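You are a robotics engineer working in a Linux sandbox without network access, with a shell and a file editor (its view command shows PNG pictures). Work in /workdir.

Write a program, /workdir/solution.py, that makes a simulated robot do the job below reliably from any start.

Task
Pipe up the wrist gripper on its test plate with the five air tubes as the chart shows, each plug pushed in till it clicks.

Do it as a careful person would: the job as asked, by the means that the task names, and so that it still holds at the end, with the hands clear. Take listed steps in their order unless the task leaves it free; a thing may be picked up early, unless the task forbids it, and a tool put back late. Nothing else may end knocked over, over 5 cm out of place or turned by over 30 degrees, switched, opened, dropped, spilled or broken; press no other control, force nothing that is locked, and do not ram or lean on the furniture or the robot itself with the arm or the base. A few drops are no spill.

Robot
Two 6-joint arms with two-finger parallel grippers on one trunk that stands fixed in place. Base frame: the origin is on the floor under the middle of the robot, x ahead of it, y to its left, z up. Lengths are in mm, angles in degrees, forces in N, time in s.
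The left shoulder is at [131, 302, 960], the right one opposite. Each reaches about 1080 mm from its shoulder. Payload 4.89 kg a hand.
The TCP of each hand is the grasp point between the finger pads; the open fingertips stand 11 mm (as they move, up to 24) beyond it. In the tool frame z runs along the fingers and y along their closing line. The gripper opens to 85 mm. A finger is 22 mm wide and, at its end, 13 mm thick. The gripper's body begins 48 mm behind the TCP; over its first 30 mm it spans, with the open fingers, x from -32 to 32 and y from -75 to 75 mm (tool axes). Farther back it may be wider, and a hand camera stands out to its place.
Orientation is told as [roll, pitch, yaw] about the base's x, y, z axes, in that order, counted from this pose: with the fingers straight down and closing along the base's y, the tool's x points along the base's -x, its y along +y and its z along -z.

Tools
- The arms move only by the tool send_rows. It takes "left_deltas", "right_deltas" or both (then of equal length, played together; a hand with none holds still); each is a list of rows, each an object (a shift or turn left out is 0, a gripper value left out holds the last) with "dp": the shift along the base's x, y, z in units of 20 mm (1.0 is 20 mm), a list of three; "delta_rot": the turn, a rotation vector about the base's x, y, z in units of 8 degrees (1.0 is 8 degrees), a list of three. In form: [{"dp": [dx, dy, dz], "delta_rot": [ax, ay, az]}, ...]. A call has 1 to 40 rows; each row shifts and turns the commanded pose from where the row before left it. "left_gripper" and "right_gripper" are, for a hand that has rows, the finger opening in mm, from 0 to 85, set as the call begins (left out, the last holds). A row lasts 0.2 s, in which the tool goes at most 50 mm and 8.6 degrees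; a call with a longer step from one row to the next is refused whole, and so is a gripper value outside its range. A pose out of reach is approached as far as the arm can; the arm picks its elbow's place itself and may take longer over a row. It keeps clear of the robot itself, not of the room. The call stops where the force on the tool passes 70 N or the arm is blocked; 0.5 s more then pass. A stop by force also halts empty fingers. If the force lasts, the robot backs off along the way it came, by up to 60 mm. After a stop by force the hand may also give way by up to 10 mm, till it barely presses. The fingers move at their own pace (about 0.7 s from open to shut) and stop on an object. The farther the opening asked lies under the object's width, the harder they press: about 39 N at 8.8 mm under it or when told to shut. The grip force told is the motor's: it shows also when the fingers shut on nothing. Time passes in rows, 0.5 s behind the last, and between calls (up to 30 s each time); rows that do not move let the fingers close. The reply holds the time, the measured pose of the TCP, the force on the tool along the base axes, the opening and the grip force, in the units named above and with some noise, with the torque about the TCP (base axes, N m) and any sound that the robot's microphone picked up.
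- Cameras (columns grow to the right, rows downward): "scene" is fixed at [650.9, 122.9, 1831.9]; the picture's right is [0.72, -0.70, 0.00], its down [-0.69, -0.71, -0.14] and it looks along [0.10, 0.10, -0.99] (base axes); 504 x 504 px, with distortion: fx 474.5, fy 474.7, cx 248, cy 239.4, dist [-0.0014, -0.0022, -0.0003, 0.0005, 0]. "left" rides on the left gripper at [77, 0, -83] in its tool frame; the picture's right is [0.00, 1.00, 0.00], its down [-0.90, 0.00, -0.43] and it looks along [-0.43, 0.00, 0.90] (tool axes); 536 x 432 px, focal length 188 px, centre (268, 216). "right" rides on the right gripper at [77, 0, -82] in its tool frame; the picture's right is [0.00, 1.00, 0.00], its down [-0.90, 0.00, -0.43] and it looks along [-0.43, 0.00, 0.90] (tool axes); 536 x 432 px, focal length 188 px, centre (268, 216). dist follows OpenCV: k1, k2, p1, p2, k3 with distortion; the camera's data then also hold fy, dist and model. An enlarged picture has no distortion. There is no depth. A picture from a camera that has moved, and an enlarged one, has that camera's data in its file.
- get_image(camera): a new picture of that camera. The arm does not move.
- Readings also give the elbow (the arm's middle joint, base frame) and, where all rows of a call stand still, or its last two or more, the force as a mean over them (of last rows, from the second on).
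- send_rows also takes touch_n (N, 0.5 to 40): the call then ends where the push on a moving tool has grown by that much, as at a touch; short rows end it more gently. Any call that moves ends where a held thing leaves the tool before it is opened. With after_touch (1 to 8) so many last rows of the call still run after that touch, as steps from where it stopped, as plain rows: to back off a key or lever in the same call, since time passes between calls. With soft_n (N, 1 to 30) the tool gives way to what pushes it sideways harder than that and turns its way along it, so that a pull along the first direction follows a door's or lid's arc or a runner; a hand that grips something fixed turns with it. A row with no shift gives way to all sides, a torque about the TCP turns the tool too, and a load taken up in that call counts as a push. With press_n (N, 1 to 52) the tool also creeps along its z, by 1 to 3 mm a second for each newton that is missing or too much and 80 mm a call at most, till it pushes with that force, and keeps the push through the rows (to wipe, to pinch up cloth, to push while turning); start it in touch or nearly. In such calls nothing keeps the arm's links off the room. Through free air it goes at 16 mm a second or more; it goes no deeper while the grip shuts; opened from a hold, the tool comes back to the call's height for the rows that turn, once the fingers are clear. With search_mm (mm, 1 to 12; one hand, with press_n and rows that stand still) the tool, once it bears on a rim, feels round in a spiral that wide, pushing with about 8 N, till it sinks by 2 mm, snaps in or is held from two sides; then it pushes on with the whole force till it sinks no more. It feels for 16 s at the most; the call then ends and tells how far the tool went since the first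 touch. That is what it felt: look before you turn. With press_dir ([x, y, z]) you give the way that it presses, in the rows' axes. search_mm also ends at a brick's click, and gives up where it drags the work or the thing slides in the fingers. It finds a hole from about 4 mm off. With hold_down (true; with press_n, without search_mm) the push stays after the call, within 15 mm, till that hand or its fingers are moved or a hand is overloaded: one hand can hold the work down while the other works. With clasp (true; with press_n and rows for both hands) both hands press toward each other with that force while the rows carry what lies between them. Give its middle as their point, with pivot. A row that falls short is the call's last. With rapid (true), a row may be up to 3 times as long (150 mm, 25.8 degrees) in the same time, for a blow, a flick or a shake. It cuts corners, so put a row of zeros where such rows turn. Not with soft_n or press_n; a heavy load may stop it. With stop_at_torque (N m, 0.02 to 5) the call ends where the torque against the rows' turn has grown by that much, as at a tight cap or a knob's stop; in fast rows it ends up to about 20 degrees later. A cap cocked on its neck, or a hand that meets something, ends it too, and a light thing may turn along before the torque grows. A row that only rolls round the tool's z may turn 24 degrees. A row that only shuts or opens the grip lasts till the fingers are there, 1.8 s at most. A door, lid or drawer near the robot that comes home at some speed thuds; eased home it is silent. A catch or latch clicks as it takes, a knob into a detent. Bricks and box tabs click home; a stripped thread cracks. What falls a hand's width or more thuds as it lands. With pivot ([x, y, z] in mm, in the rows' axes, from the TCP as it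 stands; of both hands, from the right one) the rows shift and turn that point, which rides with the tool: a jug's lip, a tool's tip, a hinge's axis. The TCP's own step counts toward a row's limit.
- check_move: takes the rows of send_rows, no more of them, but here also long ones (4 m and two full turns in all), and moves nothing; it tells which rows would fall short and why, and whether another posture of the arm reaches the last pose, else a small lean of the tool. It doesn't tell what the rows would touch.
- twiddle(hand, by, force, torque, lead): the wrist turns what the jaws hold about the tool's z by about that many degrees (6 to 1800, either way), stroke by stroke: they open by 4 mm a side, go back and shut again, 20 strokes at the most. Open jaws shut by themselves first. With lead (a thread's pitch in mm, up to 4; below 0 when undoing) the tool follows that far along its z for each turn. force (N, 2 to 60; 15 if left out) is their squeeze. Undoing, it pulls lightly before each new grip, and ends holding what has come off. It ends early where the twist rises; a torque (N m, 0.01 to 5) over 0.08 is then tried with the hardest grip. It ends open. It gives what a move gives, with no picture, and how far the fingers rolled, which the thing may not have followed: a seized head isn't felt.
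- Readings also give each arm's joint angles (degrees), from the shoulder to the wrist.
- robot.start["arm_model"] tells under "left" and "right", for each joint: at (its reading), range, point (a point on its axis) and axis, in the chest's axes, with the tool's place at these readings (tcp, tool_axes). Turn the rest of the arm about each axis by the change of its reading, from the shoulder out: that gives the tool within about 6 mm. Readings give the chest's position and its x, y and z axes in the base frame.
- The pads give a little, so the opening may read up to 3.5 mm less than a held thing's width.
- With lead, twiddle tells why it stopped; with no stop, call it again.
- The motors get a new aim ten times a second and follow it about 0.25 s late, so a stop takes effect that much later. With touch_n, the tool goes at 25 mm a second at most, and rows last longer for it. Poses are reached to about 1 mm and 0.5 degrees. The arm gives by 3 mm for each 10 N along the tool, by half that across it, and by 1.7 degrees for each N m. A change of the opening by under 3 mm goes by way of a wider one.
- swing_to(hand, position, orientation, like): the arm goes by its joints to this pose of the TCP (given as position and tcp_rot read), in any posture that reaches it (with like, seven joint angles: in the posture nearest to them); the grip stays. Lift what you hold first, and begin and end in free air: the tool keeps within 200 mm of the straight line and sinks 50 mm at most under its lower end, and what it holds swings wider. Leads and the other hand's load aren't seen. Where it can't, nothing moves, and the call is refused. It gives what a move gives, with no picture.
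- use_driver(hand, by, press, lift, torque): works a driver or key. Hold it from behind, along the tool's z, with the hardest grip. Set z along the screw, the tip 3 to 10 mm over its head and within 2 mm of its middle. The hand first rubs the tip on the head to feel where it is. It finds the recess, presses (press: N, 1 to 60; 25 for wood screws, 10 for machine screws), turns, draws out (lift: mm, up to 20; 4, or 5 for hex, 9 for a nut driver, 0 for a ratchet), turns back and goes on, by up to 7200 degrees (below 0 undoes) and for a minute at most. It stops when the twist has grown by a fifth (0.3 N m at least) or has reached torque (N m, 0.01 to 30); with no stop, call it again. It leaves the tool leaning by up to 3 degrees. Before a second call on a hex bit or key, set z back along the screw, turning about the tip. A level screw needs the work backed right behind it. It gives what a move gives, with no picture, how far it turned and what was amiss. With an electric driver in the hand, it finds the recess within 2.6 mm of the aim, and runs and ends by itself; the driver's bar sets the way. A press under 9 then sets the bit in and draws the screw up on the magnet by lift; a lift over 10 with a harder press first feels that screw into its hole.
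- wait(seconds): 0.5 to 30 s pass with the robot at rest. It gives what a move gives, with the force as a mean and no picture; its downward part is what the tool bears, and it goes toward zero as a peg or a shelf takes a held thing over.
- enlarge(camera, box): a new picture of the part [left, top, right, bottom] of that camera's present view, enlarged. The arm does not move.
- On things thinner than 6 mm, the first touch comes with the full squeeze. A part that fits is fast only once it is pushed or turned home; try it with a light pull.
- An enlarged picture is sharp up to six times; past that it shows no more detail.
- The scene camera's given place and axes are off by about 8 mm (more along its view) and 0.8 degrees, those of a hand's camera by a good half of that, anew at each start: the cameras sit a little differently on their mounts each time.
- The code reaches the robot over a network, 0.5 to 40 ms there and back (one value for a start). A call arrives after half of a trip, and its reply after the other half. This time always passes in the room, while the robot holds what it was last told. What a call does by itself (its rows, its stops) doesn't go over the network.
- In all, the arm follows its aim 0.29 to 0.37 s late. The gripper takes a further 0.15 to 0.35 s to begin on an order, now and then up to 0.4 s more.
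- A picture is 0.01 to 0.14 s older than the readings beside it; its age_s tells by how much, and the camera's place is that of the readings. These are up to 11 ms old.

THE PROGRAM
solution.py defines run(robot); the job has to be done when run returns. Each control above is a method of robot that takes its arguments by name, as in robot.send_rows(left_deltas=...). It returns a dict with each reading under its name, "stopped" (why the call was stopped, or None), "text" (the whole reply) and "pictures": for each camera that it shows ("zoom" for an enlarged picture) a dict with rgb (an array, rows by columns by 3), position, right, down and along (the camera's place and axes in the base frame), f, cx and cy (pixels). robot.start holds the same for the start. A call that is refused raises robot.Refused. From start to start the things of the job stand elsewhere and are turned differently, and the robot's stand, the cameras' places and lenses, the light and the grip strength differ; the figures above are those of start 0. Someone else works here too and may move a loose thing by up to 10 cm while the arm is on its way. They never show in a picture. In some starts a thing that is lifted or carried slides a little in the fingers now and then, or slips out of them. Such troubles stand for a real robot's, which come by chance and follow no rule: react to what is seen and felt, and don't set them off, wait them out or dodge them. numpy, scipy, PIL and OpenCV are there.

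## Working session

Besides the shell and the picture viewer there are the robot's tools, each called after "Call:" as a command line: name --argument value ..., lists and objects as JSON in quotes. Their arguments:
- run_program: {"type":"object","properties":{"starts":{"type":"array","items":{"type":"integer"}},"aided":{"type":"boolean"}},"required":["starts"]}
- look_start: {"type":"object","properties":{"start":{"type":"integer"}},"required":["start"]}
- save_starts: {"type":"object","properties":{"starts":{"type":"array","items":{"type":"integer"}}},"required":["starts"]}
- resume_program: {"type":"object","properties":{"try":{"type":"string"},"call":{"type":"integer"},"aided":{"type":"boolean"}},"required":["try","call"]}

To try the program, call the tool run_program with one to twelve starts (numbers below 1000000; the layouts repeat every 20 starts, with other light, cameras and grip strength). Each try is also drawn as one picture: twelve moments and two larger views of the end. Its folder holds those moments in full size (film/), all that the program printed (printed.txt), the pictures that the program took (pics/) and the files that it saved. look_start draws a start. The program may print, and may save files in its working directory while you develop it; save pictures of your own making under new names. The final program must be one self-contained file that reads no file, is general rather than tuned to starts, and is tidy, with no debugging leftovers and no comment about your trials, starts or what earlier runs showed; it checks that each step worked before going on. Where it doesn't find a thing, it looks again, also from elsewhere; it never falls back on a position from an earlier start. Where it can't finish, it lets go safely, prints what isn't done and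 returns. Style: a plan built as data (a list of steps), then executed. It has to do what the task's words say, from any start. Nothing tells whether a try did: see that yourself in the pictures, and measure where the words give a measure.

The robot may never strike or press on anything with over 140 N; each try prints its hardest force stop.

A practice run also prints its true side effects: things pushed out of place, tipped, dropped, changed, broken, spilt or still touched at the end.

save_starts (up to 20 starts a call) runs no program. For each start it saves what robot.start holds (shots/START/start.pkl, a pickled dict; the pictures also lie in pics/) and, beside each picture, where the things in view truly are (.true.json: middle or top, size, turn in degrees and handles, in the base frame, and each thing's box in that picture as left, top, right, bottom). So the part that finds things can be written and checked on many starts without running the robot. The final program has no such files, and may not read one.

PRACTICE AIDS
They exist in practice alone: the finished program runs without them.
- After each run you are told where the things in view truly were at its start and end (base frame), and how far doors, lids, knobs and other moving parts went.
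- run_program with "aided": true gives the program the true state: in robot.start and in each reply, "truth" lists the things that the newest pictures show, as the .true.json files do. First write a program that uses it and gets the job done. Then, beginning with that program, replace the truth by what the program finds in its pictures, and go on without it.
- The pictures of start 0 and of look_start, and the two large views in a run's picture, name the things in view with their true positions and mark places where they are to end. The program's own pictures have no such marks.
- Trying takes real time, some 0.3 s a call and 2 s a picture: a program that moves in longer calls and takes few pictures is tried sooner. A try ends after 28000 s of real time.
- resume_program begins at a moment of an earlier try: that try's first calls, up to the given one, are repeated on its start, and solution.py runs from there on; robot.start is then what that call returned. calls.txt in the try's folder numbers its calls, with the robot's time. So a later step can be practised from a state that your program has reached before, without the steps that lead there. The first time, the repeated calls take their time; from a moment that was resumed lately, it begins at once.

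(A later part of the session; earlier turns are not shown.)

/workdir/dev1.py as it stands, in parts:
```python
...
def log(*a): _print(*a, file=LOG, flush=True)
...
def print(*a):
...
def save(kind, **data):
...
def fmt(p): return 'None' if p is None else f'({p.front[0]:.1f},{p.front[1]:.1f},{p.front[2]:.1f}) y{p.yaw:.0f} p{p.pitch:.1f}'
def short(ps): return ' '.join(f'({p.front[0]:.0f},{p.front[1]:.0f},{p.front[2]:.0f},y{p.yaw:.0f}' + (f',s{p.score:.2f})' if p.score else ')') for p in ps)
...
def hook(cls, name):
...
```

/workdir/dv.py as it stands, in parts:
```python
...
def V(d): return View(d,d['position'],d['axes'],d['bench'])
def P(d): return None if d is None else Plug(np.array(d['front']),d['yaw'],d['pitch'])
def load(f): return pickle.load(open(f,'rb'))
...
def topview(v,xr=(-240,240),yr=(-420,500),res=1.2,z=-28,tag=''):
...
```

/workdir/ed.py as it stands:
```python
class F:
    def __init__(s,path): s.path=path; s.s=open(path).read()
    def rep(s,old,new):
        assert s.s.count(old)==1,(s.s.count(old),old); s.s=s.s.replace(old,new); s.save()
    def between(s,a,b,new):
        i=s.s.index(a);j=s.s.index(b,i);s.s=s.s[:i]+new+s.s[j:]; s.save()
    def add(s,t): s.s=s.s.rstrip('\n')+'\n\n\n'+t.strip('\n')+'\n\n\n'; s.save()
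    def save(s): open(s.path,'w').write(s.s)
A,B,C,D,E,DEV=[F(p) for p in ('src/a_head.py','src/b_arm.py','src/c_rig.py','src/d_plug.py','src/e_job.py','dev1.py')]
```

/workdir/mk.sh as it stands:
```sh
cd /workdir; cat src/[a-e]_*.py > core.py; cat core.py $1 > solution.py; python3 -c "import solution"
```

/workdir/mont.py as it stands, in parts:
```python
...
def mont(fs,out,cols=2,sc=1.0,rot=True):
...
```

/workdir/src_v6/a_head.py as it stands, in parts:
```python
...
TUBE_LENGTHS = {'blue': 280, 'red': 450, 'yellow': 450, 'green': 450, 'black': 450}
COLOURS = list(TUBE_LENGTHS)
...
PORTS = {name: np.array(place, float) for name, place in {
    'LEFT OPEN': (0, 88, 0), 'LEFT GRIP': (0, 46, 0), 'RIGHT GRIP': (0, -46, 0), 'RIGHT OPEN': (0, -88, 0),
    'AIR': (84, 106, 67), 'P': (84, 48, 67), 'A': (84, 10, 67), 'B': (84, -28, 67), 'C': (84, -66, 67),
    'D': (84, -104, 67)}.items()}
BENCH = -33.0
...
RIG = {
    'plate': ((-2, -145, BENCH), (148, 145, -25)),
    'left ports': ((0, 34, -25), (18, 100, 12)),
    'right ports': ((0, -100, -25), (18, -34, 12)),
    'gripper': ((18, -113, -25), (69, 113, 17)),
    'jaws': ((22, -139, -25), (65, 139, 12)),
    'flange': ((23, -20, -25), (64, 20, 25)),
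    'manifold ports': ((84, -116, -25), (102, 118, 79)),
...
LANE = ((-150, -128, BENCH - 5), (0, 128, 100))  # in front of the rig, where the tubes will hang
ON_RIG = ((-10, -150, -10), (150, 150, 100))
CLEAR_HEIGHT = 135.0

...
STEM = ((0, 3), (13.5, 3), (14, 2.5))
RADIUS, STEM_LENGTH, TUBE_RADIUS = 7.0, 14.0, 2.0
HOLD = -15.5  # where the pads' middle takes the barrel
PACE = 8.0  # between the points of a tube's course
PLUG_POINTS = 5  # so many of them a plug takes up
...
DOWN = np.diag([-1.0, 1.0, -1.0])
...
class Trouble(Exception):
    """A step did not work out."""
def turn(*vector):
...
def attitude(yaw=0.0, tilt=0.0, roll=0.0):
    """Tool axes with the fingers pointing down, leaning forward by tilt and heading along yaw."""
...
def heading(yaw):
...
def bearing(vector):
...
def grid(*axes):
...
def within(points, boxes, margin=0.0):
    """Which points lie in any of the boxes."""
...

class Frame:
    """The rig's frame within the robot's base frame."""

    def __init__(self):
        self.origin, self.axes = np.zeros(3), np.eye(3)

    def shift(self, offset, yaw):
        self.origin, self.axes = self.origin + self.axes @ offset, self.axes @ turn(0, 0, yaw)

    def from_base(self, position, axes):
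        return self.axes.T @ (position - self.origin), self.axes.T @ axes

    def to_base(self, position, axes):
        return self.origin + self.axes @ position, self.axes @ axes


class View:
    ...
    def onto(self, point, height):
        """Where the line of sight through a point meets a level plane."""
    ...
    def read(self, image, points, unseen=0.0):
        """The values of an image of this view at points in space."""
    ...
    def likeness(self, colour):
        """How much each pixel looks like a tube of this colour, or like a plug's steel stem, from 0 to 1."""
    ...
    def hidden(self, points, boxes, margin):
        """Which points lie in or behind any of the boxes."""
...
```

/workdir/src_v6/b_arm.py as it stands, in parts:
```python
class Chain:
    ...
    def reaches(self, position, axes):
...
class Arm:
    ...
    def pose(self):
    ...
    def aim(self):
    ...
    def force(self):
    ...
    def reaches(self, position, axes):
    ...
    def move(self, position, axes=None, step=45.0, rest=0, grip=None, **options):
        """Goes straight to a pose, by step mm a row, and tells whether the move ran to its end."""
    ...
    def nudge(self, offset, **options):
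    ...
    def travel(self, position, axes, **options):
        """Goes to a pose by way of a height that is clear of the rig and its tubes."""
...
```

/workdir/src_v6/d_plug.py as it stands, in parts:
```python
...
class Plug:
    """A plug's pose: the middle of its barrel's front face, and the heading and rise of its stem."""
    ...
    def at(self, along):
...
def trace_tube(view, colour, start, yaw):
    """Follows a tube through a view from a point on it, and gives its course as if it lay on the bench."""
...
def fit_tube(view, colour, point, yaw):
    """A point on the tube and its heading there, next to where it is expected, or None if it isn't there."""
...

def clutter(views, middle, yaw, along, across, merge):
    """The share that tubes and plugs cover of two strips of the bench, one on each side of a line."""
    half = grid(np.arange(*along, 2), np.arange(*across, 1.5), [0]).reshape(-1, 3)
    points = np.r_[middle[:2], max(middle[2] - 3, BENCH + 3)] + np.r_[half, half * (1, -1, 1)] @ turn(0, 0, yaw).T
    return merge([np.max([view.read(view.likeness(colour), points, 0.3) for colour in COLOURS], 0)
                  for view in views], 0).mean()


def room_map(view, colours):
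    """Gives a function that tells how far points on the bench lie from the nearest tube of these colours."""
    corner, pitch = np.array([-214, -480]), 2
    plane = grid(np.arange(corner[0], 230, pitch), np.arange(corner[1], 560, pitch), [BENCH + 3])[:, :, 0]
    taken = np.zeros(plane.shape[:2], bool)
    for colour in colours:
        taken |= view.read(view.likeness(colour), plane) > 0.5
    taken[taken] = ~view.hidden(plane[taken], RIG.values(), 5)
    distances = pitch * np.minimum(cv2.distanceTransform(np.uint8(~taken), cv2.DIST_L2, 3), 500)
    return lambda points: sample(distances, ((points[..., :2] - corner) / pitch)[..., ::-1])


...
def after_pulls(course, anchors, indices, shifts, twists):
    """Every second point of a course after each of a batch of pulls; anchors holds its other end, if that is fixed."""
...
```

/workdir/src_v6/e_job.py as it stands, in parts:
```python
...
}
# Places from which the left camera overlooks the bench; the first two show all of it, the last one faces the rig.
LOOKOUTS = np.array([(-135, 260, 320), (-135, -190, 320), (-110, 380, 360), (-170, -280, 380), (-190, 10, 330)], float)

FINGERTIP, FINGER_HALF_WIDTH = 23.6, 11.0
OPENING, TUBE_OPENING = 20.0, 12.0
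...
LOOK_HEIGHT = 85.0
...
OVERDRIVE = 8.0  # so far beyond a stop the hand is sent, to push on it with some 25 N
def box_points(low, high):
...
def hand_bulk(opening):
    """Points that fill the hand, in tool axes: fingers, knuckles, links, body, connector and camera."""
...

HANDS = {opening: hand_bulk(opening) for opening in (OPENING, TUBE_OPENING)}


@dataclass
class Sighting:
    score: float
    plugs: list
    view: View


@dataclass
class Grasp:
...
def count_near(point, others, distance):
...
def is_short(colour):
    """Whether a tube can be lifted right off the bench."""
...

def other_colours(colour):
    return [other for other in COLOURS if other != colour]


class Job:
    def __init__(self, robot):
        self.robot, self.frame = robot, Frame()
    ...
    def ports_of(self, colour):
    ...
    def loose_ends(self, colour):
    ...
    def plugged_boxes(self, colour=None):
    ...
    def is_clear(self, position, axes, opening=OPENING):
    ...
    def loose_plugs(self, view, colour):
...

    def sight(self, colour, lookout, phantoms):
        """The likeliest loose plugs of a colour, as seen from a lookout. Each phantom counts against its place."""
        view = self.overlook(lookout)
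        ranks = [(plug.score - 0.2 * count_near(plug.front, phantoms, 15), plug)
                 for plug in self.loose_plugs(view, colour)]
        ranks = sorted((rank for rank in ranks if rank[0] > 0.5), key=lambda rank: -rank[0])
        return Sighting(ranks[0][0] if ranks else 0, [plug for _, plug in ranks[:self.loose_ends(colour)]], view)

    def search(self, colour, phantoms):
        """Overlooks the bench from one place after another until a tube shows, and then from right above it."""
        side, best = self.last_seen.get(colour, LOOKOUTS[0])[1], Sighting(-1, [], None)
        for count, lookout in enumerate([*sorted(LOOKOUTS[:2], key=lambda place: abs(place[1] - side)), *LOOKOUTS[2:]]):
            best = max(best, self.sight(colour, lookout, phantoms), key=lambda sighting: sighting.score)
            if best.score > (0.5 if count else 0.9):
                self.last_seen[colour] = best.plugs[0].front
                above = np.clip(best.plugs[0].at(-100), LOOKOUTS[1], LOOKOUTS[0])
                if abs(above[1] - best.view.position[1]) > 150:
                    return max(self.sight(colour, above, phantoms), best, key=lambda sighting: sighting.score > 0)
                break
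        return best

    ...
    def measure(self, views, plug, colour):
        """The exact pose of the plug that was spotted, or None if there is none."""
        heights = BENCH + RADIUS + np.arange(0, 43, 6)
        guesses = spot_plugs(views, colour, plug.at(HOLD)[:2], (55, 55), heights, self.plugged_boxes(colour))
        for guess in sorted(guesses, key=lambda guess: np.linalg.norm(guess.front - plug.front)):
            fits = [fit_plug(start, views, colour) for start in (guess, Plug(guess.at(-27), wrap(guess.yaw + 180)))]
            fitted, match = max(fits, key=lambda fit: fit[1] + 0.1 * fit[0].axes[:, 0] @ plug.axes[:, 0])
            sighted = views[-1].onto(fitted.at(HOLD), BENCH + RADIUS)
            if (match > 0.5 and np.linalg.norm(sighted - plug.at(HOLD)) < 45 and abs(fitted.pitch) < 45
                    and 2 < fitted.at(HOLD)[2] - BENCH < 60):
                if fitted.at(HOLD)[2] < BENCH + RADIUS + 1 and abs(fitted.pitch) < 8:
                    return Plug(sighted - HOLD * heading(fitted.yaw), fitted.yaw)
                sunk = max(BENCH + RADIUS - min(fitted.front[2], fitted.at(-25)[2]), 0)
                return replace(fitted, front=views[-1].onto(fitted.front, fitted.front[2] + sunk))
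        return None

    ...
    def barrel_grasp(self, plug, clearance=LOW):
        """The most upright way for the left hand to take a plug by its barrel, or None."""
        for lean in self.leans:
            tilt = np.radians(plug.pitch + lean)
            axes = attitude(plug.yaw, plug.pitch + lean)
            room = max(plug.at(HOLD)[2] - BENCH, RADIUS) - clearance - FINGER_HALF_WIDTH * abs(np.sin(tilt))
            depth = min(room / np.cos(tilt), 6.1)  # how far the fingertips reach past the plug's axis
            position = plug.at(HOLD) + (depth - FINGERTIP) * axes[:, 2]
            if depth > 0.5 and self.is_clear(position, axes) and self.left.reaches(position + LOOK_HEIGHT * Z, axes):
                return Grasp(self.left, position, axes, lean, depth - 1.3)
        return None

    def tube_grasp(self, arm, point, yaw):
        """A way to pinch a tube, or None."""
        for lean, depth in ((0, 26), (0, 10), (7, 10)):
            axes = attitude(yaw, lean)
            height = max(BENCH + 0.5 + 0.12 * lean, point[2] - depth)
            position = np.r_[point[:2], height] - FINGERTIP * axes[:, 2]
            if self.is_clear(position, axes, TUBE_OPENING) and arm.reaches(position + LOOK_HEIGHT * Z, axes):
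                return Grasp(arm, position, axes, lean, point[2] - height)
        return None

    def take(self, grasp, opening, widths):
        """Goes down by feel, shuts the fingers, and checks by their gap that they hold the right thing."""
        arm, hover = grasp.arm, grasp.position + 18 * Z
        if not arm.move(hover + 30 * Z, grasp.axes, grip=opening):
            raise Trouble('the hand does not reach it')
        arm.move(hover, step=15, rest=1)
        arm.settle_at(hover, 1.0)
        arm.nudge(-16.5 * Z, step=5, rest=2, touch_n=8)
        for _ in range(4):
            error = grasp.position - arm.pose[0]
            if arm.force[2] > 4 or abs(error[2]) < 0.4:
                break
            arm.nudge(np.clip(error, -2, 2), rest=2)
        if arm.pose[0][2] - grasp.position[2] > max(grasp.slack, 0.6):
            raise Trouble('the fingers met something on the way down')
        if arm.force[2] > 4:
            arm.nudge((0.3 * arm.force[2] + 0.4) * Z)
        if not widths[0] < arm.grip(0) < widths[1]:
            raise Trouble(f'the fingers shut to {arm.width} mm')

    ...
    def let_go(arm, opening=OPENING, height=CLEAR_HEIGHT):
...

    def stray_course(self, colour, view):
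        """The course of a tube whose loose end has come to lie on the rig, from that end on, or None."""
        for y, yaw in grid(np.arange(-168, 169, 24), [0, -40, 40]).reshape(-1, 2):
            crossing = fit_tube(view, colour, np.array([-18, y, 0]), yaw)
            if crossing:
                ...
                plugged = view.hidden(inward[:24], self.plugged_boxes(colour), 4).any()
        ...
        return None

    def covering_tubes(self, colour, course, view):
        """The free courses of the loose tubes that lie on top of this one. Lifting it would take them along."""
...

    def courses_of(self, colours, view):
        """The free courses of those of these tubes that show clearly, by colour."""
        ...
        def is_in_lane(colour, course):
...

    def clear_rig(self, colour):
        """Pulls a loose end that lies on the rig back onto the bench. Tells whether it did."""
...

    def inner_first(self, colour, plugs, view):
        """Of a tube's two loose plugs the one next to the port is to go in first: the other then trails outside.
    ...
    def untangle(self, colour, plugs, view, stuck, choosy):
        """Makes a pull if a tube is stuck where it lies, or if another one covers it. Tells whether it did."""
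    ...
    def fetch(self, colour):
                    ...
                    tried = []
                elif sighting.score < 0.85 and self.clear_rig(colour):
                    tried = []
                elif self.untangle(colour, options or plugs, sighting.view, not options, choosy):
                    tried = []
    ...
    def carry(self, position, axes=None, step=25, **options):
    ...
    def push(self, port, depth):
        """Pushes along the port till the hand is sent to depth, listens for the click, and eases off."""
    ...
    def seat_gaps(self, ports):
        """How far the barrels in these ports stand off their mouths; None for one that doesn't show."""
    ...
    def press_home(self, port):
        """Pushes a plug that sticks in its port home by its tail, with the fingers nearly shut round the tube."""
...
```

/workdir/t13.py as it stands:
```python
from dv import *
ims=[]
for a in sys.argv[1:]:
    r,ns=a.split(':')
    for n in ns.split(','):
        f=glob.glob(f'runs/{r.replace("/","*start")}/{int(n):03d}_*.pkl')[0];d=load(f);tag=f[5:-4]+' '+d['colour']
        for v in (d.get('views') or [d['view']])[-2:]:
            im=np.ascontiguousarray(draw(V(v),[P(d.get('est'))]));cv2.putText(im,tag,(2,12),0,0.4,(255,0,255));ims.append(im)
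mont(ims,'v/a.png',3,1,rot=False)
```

```bash
cd /workdir; grep -A8 "did not click" runs/034_start146/log.txt runs/034_start147/log.txt | cut -c1-200; sed -n 432,446p runs/034_start144/calls.txt | cut -c1-260; sed -n 383,392p runs/034_start146/calls.txt | cut -c1-200; grep -h "push by" runs/032*/log.txt | awk '$3>9' | sed 's/.*F \[ *//' | awk '{print $1}' | sort -n | awk '{a[NR]=$1} END{print a[1],a[int(NR*.1)],a[int(NR/2)],a[int(NR*.9)],a[NR]}'
```

```text
runs/034_start146/log.txt:!! The black tube to LEFT OPEN: the plug did not click.
runs/034_start146/log.txt-black LEFT OPEN t 445.2 call 291
runs/034_start146/log.txt-   30 gaps {'LEFT OPEN': 3.6}
runs/034_start146/log.txt-      push by 9.7 to [-38.1  88.2  17. ] F [-16.3  -0.    1.2] clicks 6
runs/034_start146/log.txt-black D t 468.3 call 309
runs/034_start146/log.txt-   31 over (-41,-221,-26,y-60,s0.91) | true (-41,-218,-26,y-53)
runs/034_start146/log.txt-   32 close (-40.9,-217.6,-26.0) y-53 p0.0 | true (-41.0,-218.0,-25.9) y-53 p0.0 crowd 0.000
runs/034_start146/log.txt-      take left lean 0 at [ -50.4 -205.3   -8.5] err [ 0.1 -0.  -0.2] w 14.0 slack 4.8
runs/034_start146/log.txt-   33 held (15.4,0.0,-17.3) y0 p-0.2 | est (14.2,-0.1,-16.4) y-0 p-2.2 0.82 | true (15.4,-0.3,-17.7) y0 p-0.3 w 14.0
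--
runs/034_start147/log.txt:!! The red tube to A: the plug did not click.
runs/034_start147/log.txt-red A t 746.5 call 492
runs/034_start147/log.txt-   96 gaps {'A': 5.7}
runs/034_start147/log.txt-      push by 13.0 to [47.   9.6 83.7] F [-14.3   1.5   2.6] clicks 8
runs/034_start147/log.txt-blue AIR t 765.4 call 505
runs/034_start147/log.txt-   97 over (33,346,-26,y0,s1.18) (32,383,-26,y0,s1.17) | true (30,385,-26,y1) (31,347,-26,y1)
runs/034_start147/log.txt-   98 close (30.5,346.3,-24.6) y1 p0.5 | true (31.4,346.6,-25.9) y1 p0.0 crowd 0.000
runs/034_start147/log.txt-      take left lean 0 at [ 14.9 346.1  -7.2] err [-0.5  0.2  0.4] w 14.0 slack 4.8
runs/034_start147/log.txt-   99 held (15.9,-0.0,-18.0) y0 p-0.3 | est (16.2,-0.1,-19.2) y0 p-1.5 0.91 | true (16.1,-0.1,-19.3) y0 p-0.7 w 14.0
432 629.9 s send_rows
433 631.7 s send_rows
434 632.9 s send_rows
435 635.2 s send_rows
436 636.6 s send_rows
437 642.8 s send_rows
438 644.0 s send_rows
439 647.0 s send_rows
440 649.0 s send_rows
441 651.3 s send_rows
442 652.6 s send_rows
443 652.6 s enlarge
444 655.5 s send_rows
445 655.5 s enlarge
446 657.5 s send_rows
383 577.6 s send_rows
384 578.9 s send_rows
385 579.7 s send_rows
386 581.8 s send_rows
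387 583.2 s send_rows
388 584.6 s send_rows
389 585.5 s send_rows
390 587.8 s send_rows
391 589.8 s send_rows
392 592.3 s send_rows
-34.1 -30.3 -26.4 -23.7 -0.3
```

```bash
cd /workdir; python3 t13.py 034/147:94,95 034/145:140
```

```text
(no output)
```

View /workdir/v/a.png

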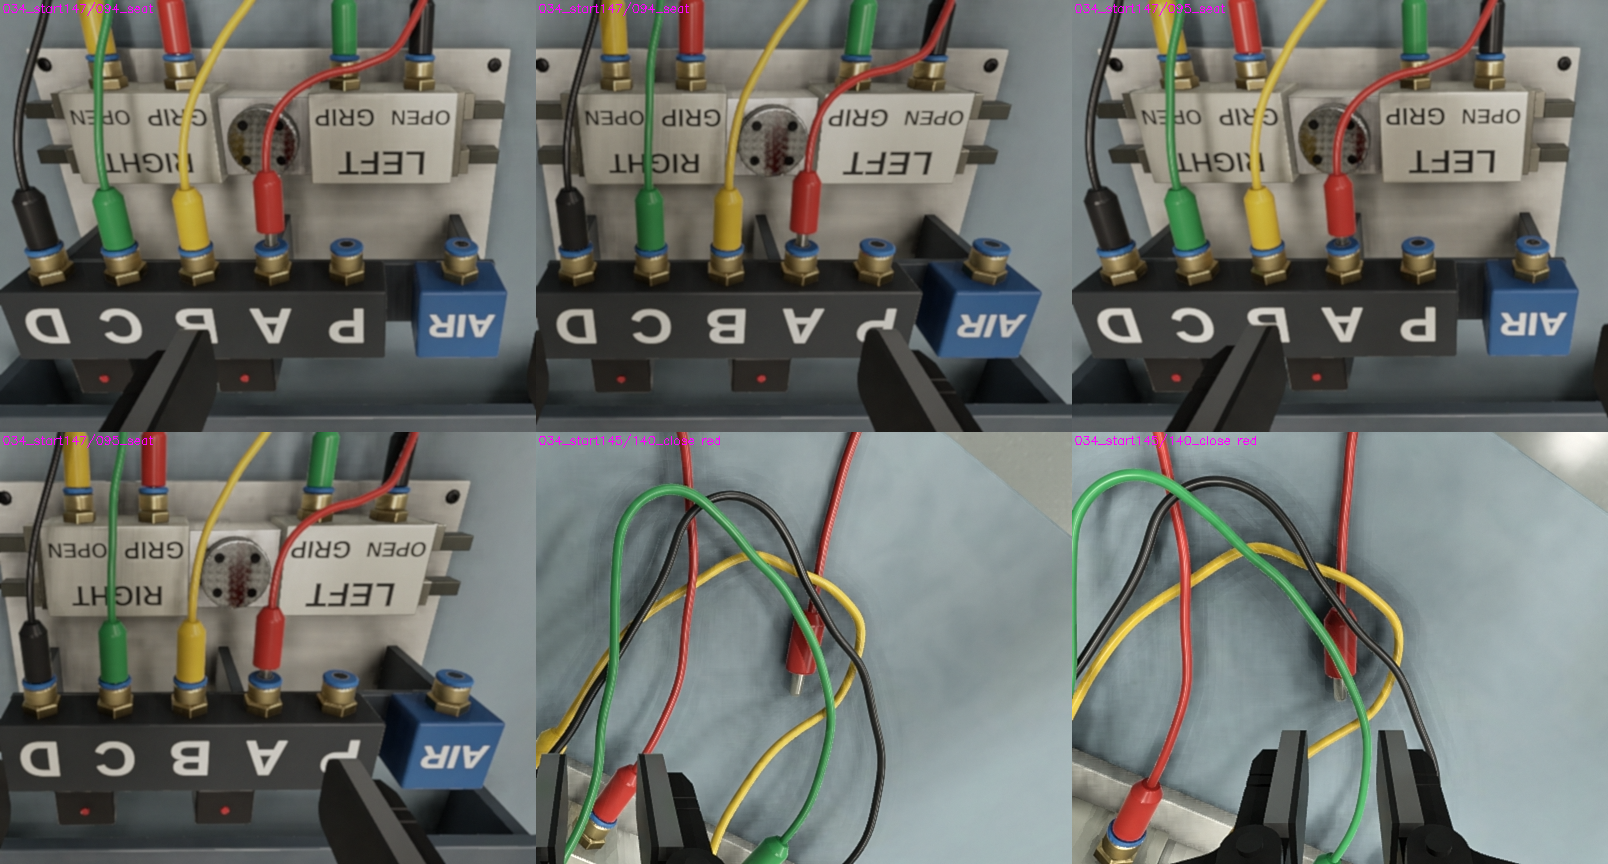

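```bash
cd /workdir; ls runs/034_start144/pics | sed -n '1,400p' | grep png | awk 'NR>=60' | head -40 | tr '\n' ' '; grep -n "enlarge" runs/034_start144/calls.txt | awk -F'[: ]' '{printf "%d:%s ",NR,$2}' | cut -c300-700; python3 top2.py 034/144:93,94,95,96 034/146:66,67,68,103,104,105 034/145:66,71
```

```text
323_zoom.png 325_zoom.png 339_zoom.png 349_zoom.png 352_zoom.png 354_zoom.png 367_zoom.png 376_zoom.png 387_zoom.png 390_zoom.png 392_zoom.png 405_zoom.png 414_zoom.png 417_zoom.png 419_zoom.png 431_zoom.png 441_zoom.png 444_zoom.png 446_zoom.png 464_zoom.png 466_zoom.png 468_zoom.png 470_zoom.png 472_zoom.png 474_zoom.png 477_zoom.png 492_zoom.png 494_zoom.png 496_zoom.png 499_zoom.png 501_zoom.png 514_zoom.png 526_zoom.png 528_zoom.png 541_zoom.png 545_zoom.png 548_zoom.png 550_zoom.png 552_zoom.png 554_zoom.png 49:241 50:253 51:262 52:264 53:267 54:280 55:283 56:285 57:298 58:307 59:310 60:312 61:324 62:333 63:343 64:346 65:348 66:360 67:369 68:372 69:374 70:385 71:394 72:397 73:399 74:416 75:418 76:420 77:422 78:424 79:426 80:429 81:443 82:445 83:447 84:450 85:452 86:464 87:476 88:478 89:490 90:494 91:497 92:499 93:501 94:503 95:505 96:507 97:509 98:511 99:513 100:515 101:517 102:520 103:534 104:537 105:
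```

View /workdir/v/a.png

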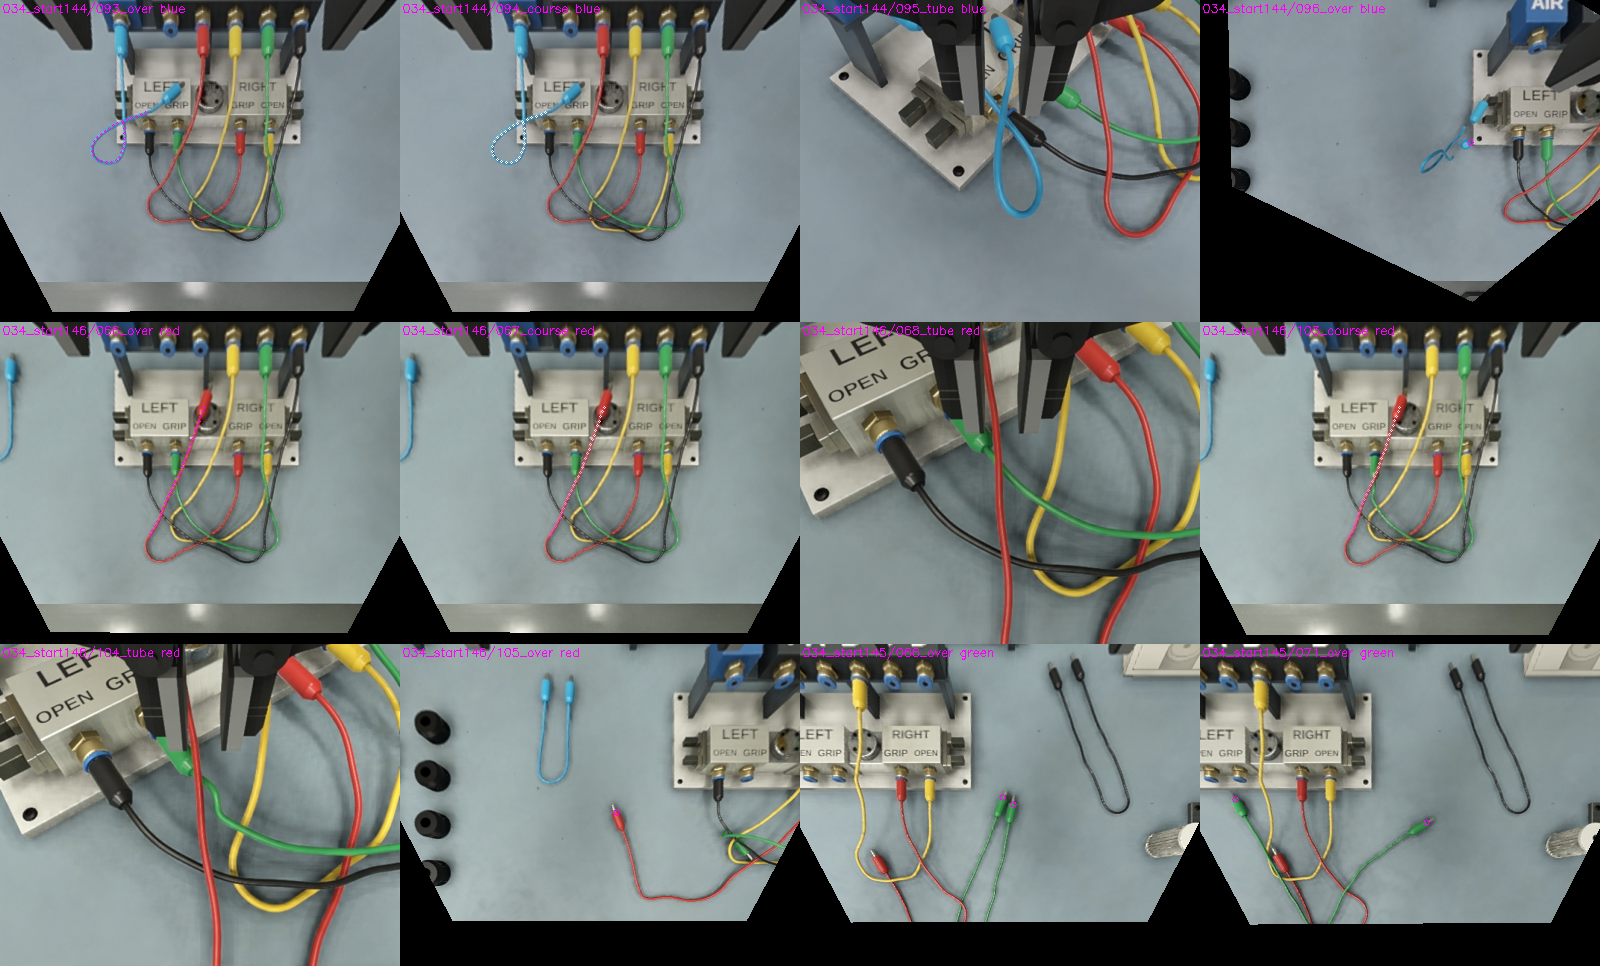

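```bash
cd /workdir; cat > y6.py <<'E'
from dv import *
for f in ('runs/034_start147/094_seat.pkl','runs/034_start146/028_seat.pkl','runs/034_start144/004_seat.pkl'):
  d=load(f);vs=[V(v) for v in d['views']]
  for name,xs,ys in (('flange',(30,58),(-14,14)),('left top',(24,64),(40,105)),('right top',(24,64),(-105,-40)),('mid corner',(20,68),(18,30)),('jaw',(26,62),(116,138)),('jawR',(26,62),(-138,-116))):
    sc=[]
    for z in np.arange(0,32,0.5):
        pl=grid(np.arange(*xs,0.5),np.arange(*ys,0.5),[z])[:,:,0]
        a,b=[v.read(v.rgb[...,1].copy(),pl) for v in vs]
        sc.append(np.corrcoef(a.ravel(),b.ravel())[0,1])
    print(name,np.arange(0,32,0.5)[np.nanargmax(sc)] if np.isfinite(sc).any() else None,round(np.nanmax(sc),2),end=' | ')
  print()
E
python3 y6.py 2>/dev/null
```

```text
flange 19.0 0.35 | left top 18.5 0.89 | right top 18.0 0.8 | mid corner 18.5 0.58 | jaw 5.0 0.84 | jawR 2.0 0.57 | 
flange 18.5 0.62 | left top 17.0 0.68 | right top 0.0 0.47 | mid corner 16.0 0.57 | jaw 0.0 0.72 | jawR None nan | 
flange 20.0 0.82 | left top 2.5 0.48 | right top 17.5 0.6 | mid corner 17.0 0.83 | jaw None nan | jawR 7.0 0.22 | 
```

```bash
cd /workdir; cat > p4.py <<'E'
from ed import *
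A.rep("""    'gripper': ((18, -113, -25), (69, 113, 17)),
    'jaws': ((22, -139, -25), (65, 139, 12)),
    'flange': ((23, -20, -25), (64, 20, 25)),""","""    'gripper': ((18, -118, -25), (69, 118, 17.5)),
    'jaws': ((22, -139, -25), (65, 139, 8)),
    'flange': ((23, -20, -25), (64, 20, 20)),""")
A.rep("ON_RIG = ((-10, -150, -10), (150, 150, 100))\n","ON_RIG = ((0, -150, -10), (100, 150, 100))\n")
D.between('def clutter(','def room_map(','''def clutter(views, middle, yaw, along, across, merge):
    """The share that tubes and plugs cover of two level strips, one on each side of a line."""
    half = grid(np.arange(*along, 2), np.arange(*across, 1.5), [0]).reshape(-1, 3)
    points = np.r_[middle[:2], max(middle[2] - 3, BENCH + 3)] + np.r_[half, half * (1, -1, 1)] @ turn(0, 0, yaw).T
    colours = other_colours('black') if within(middle, [ON_RIG]) else COLOURS  # the rig has black parts of its own
    return merge([np.max([view.read(view.likeness(colour), points, 0.3) for colour in colours], 0)
                  for view in views], 0).mean()


''')
E.rep('''def other_colours(colour):
    return [other for other in COLOURS if other != colour]


''','')
A.rep('''class Frame:
''','''def other_colours(colour):
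    return [other for other in COLOURS if other != colour]


class Frame:
''')
E.rep('''HANDS = {opening: hand_bulk(opening) for opening in (OPENING, TUBE_OPENING)}
''','''HANDS = {opening: hand_bulk(opening) for opening in (OPENING, TUBE_OPENING)}


def floor_under(point, yaw, opening):
    """The height of the bench under the fingertips, or of the gripper's top if they come down on that."""
    corner = np.array([FINGER_HALF_WIDTH, opening / 2 + 13, 0])
    tips = point * (1, 1, 0) + box_points(-corner, corner) @ turn(0, 0, yaw).T
    tops = [RIG[part][1][2] for part in ('gripper', 'jaws', 'flange') if within(tips, [RIG[part]], 3).any()]
    return max(tops) + 3.1 if tops else BENCH
''')
E.rep("# Places from which the left camera overlooks the bench; the first two show all of it, the last one faces the rig.\nLOOKOUTS = np.array([(-135, 260, 320), (-135, -190, 320), (-110, 380, 360), (-170, -280, 380), (-190, 10, 330)], float)",
"# Places from which the left camera overlooks the bench; the first two show all of it, the third one faces the rig.\nLOOKOUTS = np.array([(-135, 260, 320), (-135, -190, 320), (-190, 10, 330), (-110, 380, 360), (-170, -280, 380)], float)")
E.between('    def stray_course(','    def covering_tubes(','')
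E.between('    def clear_rig(','    def inner_first(','')
E.rep('''                elif sighting.score < 0.85 and self.clear_rig(colour):
                    tried = []
''','')
E.rep('''    def sight(self, colour, lookout, phantoms):
''','''    def plugs_on_rig(self, view, colour):
        """The rough poses of plugs that have fallen onto the rig. Their tubes lead to them over its front edge."""
        for y, yaw in grid(np.arange(-168, 169, 24), [0, -40, 40]).reshape(-1, 2):
            crossing = fit_tube(view, colour, np.array([-18, y, 0]), yaw)
            if crossing:
                inward, outward = (trace_tube(view, colour, crossing[0], crossing[1] + way)[:24] for way in (0, 180))
                if len(inward) > 4 and len(outward) > 10 and not view.hidden(inward, self.plugged_boxes(colour), 4).any():
                    end = view.onto(inward, RIG['gripper'][1][2] + RADIUS)
                    end = end[end[:, 0] < ON_RIG[1][0]][-5:]
                    return [Plug(end[-1], bearing(end[-1] - end[0]), score=0.95)]
        return []

    def sight(self, colour, lookout, phantoms):
''')
E.rep('''        ranks = [(plug.score - 0.2 * count_near(plug.front, phantoms, 15), plug)
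                 for plug in self.loose_plugs(view, colour)]
''','''        plugs = self.loose_plugs(view, colour)
        if (lookout == LOOKOUTS[2]).all():
            plugs += self.plugs_on_rig(view, colour)
        ranks = [(plug.score - 0.2 * count_near(plug.front, phantoms, 15), plug) for plug in plugs]
''')
E.rep("            if best.score > (0.5 if count else 0.9):\n","            if best.score > (0.9, 0.8, 0.5)[min(count, 2)]:\n")
E.rep('''        heights = BENCH + RADIUS + np.arange(0, 43, 6)
''','''        level = plug.front[2]
        heights = np.arange(max(level - 18, BENCH + RADIUS), level + 43, 6)
''')
E.rep("            sighted = views[-1].onto(fitted.at(HOLD), BENCH + RADIUS)\n","            sighted = views[-1].onto(fitted.at(HOLD), level)\n")
E.rep('''                    and 2 < fitted.at(HOLD)[2] - BENCH < 60):
''','''                    and heights[0] - 5 < fitted.at(HOLD)[2] < level + 53):
''')
E.rep('''                    return Plug(sighted - HOLD * heading(fitted.yaw), fitted.yaw)
''','''                    middle = views[-1].onto(fitted.at(HOLD), BENCH + RADIUS)
                    return Plug(middle - HOLD * heading(fitted.yaw), fitted.yaw)
''')
E.rep('''        for lean in self.leans:
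            tilt = np.radians(plug.pitch + lean)
''','''        floor = max(floor_under(plug.at(HOLD), plug.yaw, OPENING), BENCH + clearance)
        for lean in self.leans:
            tilt = np.radians(plug.pitch + lean)
''')
E.rep("room = max(plug.at(HOLD)[2] - BENCH, RADIUS) - clearance - FINGER_HALF_WIDTH","room = max(plug.at(HOLD)[2], BENCH + RADIUS) - floor - FINGER_HALF_WIDTH")
E.between('        for lean, depth in ((0, 26)','    def take(self','''        floor = floor_under(point, yaw, TUBE_OPENING)
        if point[2] < floor - 3:
            return None
        for lean, depth in ((0, 26), (0, 10), (7, 10)):
            axes = attitude(yaw, lean)
            height = max(floor + 0.5 + 0.12 * lean, point[2] - depth)
            position = np.r_[point[:2], height] - FINGERTIP * axes[:, 2]
            if self.is_clear(position, axes, TUBE_OPENING) and arm.reaches(position + LOOK_HEIGHT * Z, axes):
                return Grasp(arm, position, axes, lean, point[2] - height)
        return None

''')
E
echo
```

```text
(no output)
```

```bash
cd /workdir; python3 - <<'E'
s=open('p4.py').read()
s=s.replace("""    tops = [RIG[part][1][2] for part in ('gripper', 'jaws', 'flange') if within(tips, [RIG[part]], 3).any()]
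    return max(tops) + 3.1 if tops else BENCH
""","""    return max([BENCH] + [RIG[part][1][2] for part in ('gripper', 'jaws', 'flange') if within(tips, [RIG[part]], 3).any()])
""")
s=s.replace("floor = max(floor_under(plug.at(HOLD), plug.yaw, OPENING), BENCH + clearance)","floor = floor_under(plug.at(HOLD), plug.yaw, OPENING)")
s=s.replace("BENCH + RADIUS) - floor - FINGER_HALF_WIDTH","BENCH + RADIUS) - floor - clearance - FINGER_HALF_WIDTH")
s=s.replace("if self.is_clear(position, axes, TUBE_OPENING) and arm.reaches(position + LOOK_HEIGHT * Z, axes):\n                return Grasp(arm, position, axes, lean, point[2] - height)","if self.gets_at(arm, position, axes, TUBE_OPENING):\n                return Grasp(arm, position, axes, lean, max(point[2], floor + TUBE_RADIUS) - height)")
s+='''
E.rep("if depth > 0.5 and self.is_clear(position, axes) and self.left.reaches(position + LOOK_HEIGHT * Z, axes):","if depth > 0.5 and self.gets_at(self.left, position, axes, OPENING):")
E.rep("""    def barrel_grasp(self""","""    def gets_at(self, arm, position, axes, opening):
        spare = 3 * Z * within(position, [ON_RIG], (0, 0, -30))  # the fingertips may touch the gripper's top
        return self.is_clear(position + spare, axes, opening) and arm.reaches(position + LOOK_HEIGHT * Z, axes)

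    def barrel_grasp(self""")
E.rep("""        if within(course[0], [ON_RIG]):""","""        if within(course[:PLUG_POINTS], [ON_RIG]).any():""")
# weak sightings and waiting ends
E.between("        ports, length = self.ports_of(colour), int(","        if ports and not legs:","""        ports, length = self.ports_of(colour), int(TUBE_LENGTHS[colour] / PACE)
        legs = [trace_tube(view, colour, plug.at(-31), plug.yaw + 180) for plug in plugs]
        legs = [leg for leg, plug in zip(legs, plugs) if plug.score > 0.8 or (ports and len(leg) > 9)]
""")
E.between("        def is_in_lane(colour, course):","        return bool(courses) and self.drag","""        def is_in_lane(colour, course):
            if is_short(colour):
                return within(course, [LANE], 30).any()
            return within(course[[2, -2][:self.loose_ends(colour)]], [LANE]).any()

        courses = self.courses_of([other for other in other_colours(wanted) if self.loose_ends(other)], view)
        courses = {colour: course for colour, course in courses.items()
                   if len(course) > 7 * self.loose_ends(colour) + 6 and is_in_lane(colour, course)}
""")
E.rep("""        arm.nudge(pull.lift * Z, step=20)
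        start = arm.aim[0]
        if arm.move(np.r_[(pull.goal + pull.lead)[:2], start[2]], axes, step=15, touch_n=10):
            arm.move(np.r_[pull.goal[:2], floor], step=10, touch_n=5)
        else:  # the tube has come taut
            arm.nudge(0.3 * (start - arm.aim[0]), step=15)
""","""        lifted = arm.nudge(pull.lift * Z, step=5, touch_n=6)
        start = arm.aim[0]
        if lifted and arm.move(np.r_[(pull.goal + pull.lead)[:2], start[2]], axes, step=15, touch_n=10):
            arm.move(np.r_[pull.goal[:2], floor], step=10, touch_n=5)
        else:  # the tube has come taut, or the fingers have caught one that is plugged in
            self.pinched += [pull.point] * 4
            arm.nudge(0.3 * (start - arm.aim[0]), step=15)
""")
E.rep("""        self.carry((*here[:2], max(height, here[2] + 45)), step=15)
""","""        back = min(here[0], 25) if within(here, [ON_RIG]) else here[0]  # out from under the manifold's ports
        self.carry((back, here[1], max(height, here[2] + 45)), step=15)
""")
E.between("            if attempt:  # it missed before","                self.push(port, position[0] + STEM","""            if attempt:  # it missed before, so now it feels for the bore
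                arm.nudge(0 * X, rest=4, press_n=4, press_dir=list(self.frame.axes[:, 0]), search_mm=5)
                arm.move(arm.aim[0] + (arm.aim[1] - axes) @ DOWN @ held.at(STEM_LENGTH), axes, rest=2)
                inside = (arm.pose[0] - position)[0] > 1.5
            else:
                inside = arm.nudge((4 + FREE_DEPTH) * X, step=1, rest=2, touch_n=7)
            if inside and arm.force[0] > -9:
""")
E.rep("STAND_OFF = 8.0\\n","STAND_OFF, FREE_DEPTH = 8.0, 6.5  # a stem waits so far before a bore, and goes so far into it without force\\n")
E.between("    def press_home(self","        if port not in self.clicked:\\n            gap","""    def press_home(self, port):
        \\"\\"\\"Takes a fresh grip on a plug that sticks in its port, and pushes it home.\\"\\"\\"
        arm, gap = self.left, self.seat_gaps([port])[port]
        if gap is None or gap > STEM_LENGTH:
            del self.entered[port]
            raise Trouble('the plug is not in its port')
        home = PORTS[port] + (HOLD, 0, FINGERTIP - 6)
        arm.travel(home + (-gap, 0, 50), DOWN, grip=OPENING)
        self.take(Grasp(arm, home - gap * X, DOWN, 0, 3), OPENING, BARREL_WIDTHS)
        self.push(port, home[0] + OVERDRIVE + 2)
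        self.let_go(arm)
""")
E.rep("self.take(grasp, OPENING, (11, 15.4))","self.take(grasp, OPENING, BARREL_WIDTHS)")
E.rep("self.take(grasp, TUBE_OPENING, (0.8, 5.5))","self.take(grasp, TUBE_OPENING, TUBE_WIDTHS)")
E.rep("OPENING, TUBE_OPENING = 20.0, 12.0\\n","OPENING, TUBE_OPENING = 20.0, 12.0\\nBARREL_WIDTHS, TUBE_WIDTHS = (11, 15.4), (0.8, 5.5)  # what the opening reads when the fingers hold one\\n")
DEV.between("@hook(Job, 'stray_course')","real_run = run","""@hook(Job, 'plugs_on_rig')
def _(old, s, view, colour):
    r = old(s, view, colour); log('      STRAY', short(r)); return r
""")
DEV.rep("r = old(view, colour, point, yaw); n = save(","r = old(view, colour, point, yaw)\\n    if point[0] == -18: return r\\n    n = save(")
DEV.rep("if k.get('step') == 2 and k.get('rest') == 2:","if k.get('step') in (1, 2) and k.get('rest') == 2:")
'''
open('p4.py','w').write(s)
E
python3 p4.py && sh mk.sh dev1.py; cat > y4.py <<'E'
from w5 import *
import time
ims=[]
cases=[sorted(glob.glob(f'runs/033_start{s}/*_over.pkl'))[-5:] for s in (150,146,144,154,156,140,147)]
cases=[([load(f)['view'] for f in fs],load(fs[-1]),fs[-1][5:17]) for fs in cases]
for f in sorted(glob.glob('runs/034*/*_over.pkl')):
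    d=load(f)
    if d.get('courses'):
        g=glob.glob(f[:-12]+'%03d_course.pkl'%(int(f[-12:-9])+1))
        if g: cases.append((load(g[0])['views'],d,f[5:-9]))
for vs,d,s in cases:
    job.entered=d['entered'];colour=d['colour'];t=time.time()
    view=V(d['view']);second=V(min(vs,key=lambda e:abs(e['position'][1]+150)))
    job.overlook=lambda *a:second
    res=[];job.make_pull=lambda p,g:res.append((p,g));job.let_go=lambda *a:0;job.left.park=job.right.park=lambda:0;job.pinched=[]
    cs={};old=Job.pulls
    job.pulls=lambda c,course,*a:(cs.__setitem__(c,course),old(job,c,course,*a))[1]
    plugs=job.plugs_on_rig(view,colour);bg=plugs and job.barrel_grasp(plugs[0])
    job.untangle(colour,plugs,view,True,True)
    p,g=res[0] if res else (None,None)
    tr=[P(t) for t in d['truth'][colour]];tr=[t for t in tr if all(np.linalg.norm(t.front-PORTS[k])>20 for k in job.entered)][0]
    tg=job.barrel_grasp(tr)
    print(s,colour,plugs and fmt(plugs[0]),'true',fmt(tr),'grasp',bg and bg.lean,tg and (tg.lean,round(tg.slack,1)),p and (p.colour,g.arm.name,round(p.cost),p.point.round(),p.lift))
    y=0;im=topview(view,yr=(y-300,y+300),xr=(-220,170),res=1.9,tag=str(s),z=5);px=lambda p:(int((y+300-p[1])/1.9),int((170-p[0])/1.9))
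    if p:
        c=cs[p.colour];i=np.linalg.norm(c-p.point,axis=1).argmin()
        aft=after_pulls(c,[PORTS[k]-30*X for k in job.ports_of(p.colour)],np.array([i]),(p.goal-p.point)[None],np.array([p.twist]))[0]
        for q in aft: cv2.circle(im,px(q),1,(255,0,255))
        cv2.arrowedLine(im,px(p.point),px(p.goal),(255,255,255),1)
    ims.append(im)
mont(ims,'v/a.png',5,1,rot=False)
E
python3 y4.py
```

```text
033_start150 yellow (73.1,-35.8,24.5) y-16 p0.0 true (66.5,-34.1,26.0) y-25 p6.0 grasp 5 (0, np.float64(1.1)) ('yellow', 'left', 1485, array([-50.,  41., -15.]), 65.0)
033_start146 red (58.3,129.3,24.5) y19 p0.0 true (68.9,134.6,12.3) y17 p4.0 grasp 0 None ('red', 'left', 610, array([-53., 102., -13.]), 65.0)
033_start144 yellow (42.4,139.2,24.5) y35 p0.0 true (47.2,143.7,15.0) y35 p7.0 grasp 5 None ('yellow', 'left', 438, array([-41.,  82., -13.]), 65.0)
033_start154 yellow (68.6,62.3,24.5) y10 p0.0 true (63.0,61.7,28.5) y9 p10.0 grasp 0 (0, np.float64(4.4)) ('yellow', 'left', 559, array([-36.,  47.,  -1.]), 65.0)
033_start156 black (2.6,-94.6,24.5) y-2 p0.0 true (102.7,-94.6,5.0) y26 p-23.0 grasp 0 None ('black', 'left', 742, array([-75., -94.,  23.]), 65.0)
033_start140 red (75.8,-2.3,24.5) y-3 p0.0 true (65.4,-4.7,27.7) y-22 p3.0 grasp None (10, np.float64(2.4)) ('red', 'left', 782, array([16., 15., 23.]), 65.0)
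033_start147 red (71.8,8.6,24.5) y-11 p0.0 true (66.8,9.0,26.2) y-17 p0.0 grasp None (10, np.float64(2.2)) ('red', 'left', 514, array([23., 23., 25.]), 65.0)
034_start143/041 yellow (82.1,-28.4,24.5) y-6 p0.0 true (74.9,-28.1,28.9) y-10 p12.0 grasp 10 (0, np.float64(1.3)) ('yellow', 'left', 1126, array([-34.,  -6.,  -5.]), 65.0)
034_start143/065 green (97.9,-95.1,24.5) y8 p0.0 true (124.2,-99.7,-14.2) y164 p-25.0 grasp None None ('green', 'left', 178, array([  50., -102.,   21.]), 65.0)
034_start144/093 blue (53.0,45.9,24.5) y-31 p0.0 true (47.9,42.1,24.0) y-53 p-15.0 grasp 5 None ('blue', 'left', 537, array([ 9., 77., 39.]), 65.0)
034_start145/057 yellow (61.6,-57.9,24.5) y-22 p0.0 true (55.2,-57.2,28.6) y-27 p12.0 grasp 5 (0, np.float64(3.6)) ('yellow', 'left', 1373, array([-56.,   4., -11.]), 65.0)
034_start146/066 red (78.1,1.7,24.5) y-5 p0.0 true (66.6,-0.3,29.0) y-20 p7.0 grasp None (10, np.float64(2.0)) ('red', 'left', 628, array([18., 17., 21.]), 65.0)
034_start146/102 red (65.0,6.2,24.5) y-16 p0.0 true (62.7,5.7,26.2) y-20 p1.0 grasp 10 (0, np.float64(3.6)) ('red', 'left', 522, array([19., 22., 21.]), 65.0)
034_start147/083 red (64.8,25.8,24.5) y-9 p0.0 true (63.1,27.3,24.1) y-8 p0.0 grasp 0 (0, np.float64(2.0)) ('red', 'left', 395, array([17., 35., 21.]), 65.0)
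034_start147/150 blue (57.1,49.9,24.5) y-65 p0.0 true (54.2,48.6,25.5) y-56 p-27.0 grasp None None ('blue', 'left', 389, array([-19., 125.,  57.]), 65.0)
034_start148/049 green (70.6,-64.5,24.5) y-4 p0.0 true (68.9,-64.9,24.3) y-2 p1.0 grasp None None ('green', 'left', 402, array([ 34., -63.,  23.]), 65.0)
034_start148/113 red (91.1,141.1,24.5) y69 p0.0 true (129.7,159.7,-23.8) y65 p-29.0 grasp None None ('red', 'left', 350, array([31., 78., 25.]), 15.0)
034_start148/152 red (90.4,140.5,24.5) y62 p0.0 true (126.8,158.5,-24.0) y63 p-31.0 grasp None None ('red', 'left', 500, array([27., 83., 21.]), 65.0)
034_start148/191 red (86.7,135.3,24.5) y63 p0.0 true (127.1,157.3,-24.1) y60 p-32.0 grasp None None ('red', 'left', 402, array([31., 85., 25.]), 65.0)
034_start148/230 red (66.0,118.1,24.5) y36 p0.0 true (88.2,130.6,-7.8) y57 p-38.0 grasp None None ('red', 'left', 485, array([26., 91., 21.]), 65.0)
034_start149/042 yellow (69.3,-49.7,24.5) y-21 p0.0 true (60.2,-49.2,28.4) y-26 p9.0 grasp 5 (0, np.float64(2.1)) ('yellow', 'left', 1159, array([-52.,   5.,  -7.]), 65.0)
034_start150/062 yellow (45.1,124.2,24.5) y35 p0.0 true (53.2,128.4,11.4) y41 p-13.0 grasp 5 None ('yellow', 'left', 308, array([-28.,  84.,  11.]), 65.0)
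034_start154/040 yellow (53.9,-25.8,24.5) y-11 p0.0 true (48.7,-27.0,28.4) y-18 p18.0 grasp 0 None ('yellow', 'left', 1467, array([-32.,   1.,  -7.]), 65.0)
034_start154/072 black (42.2,-134.1,24.5) y-20 p0.0 true (52.9,-137.5,10.6) y-21 p-2.0 grasp 0 None ('black', 'left', 275, array([  12., -121.,   19.]), 65.0)
034_start156/095 blue (42.9,115.7,24.5) y8 p0.0 true (48.0,39.3,24.3) y-51 p-13.0 grasp 0 None ('blue', 'left', 304, array([-57., 137.,  25.]), 65.0)
```

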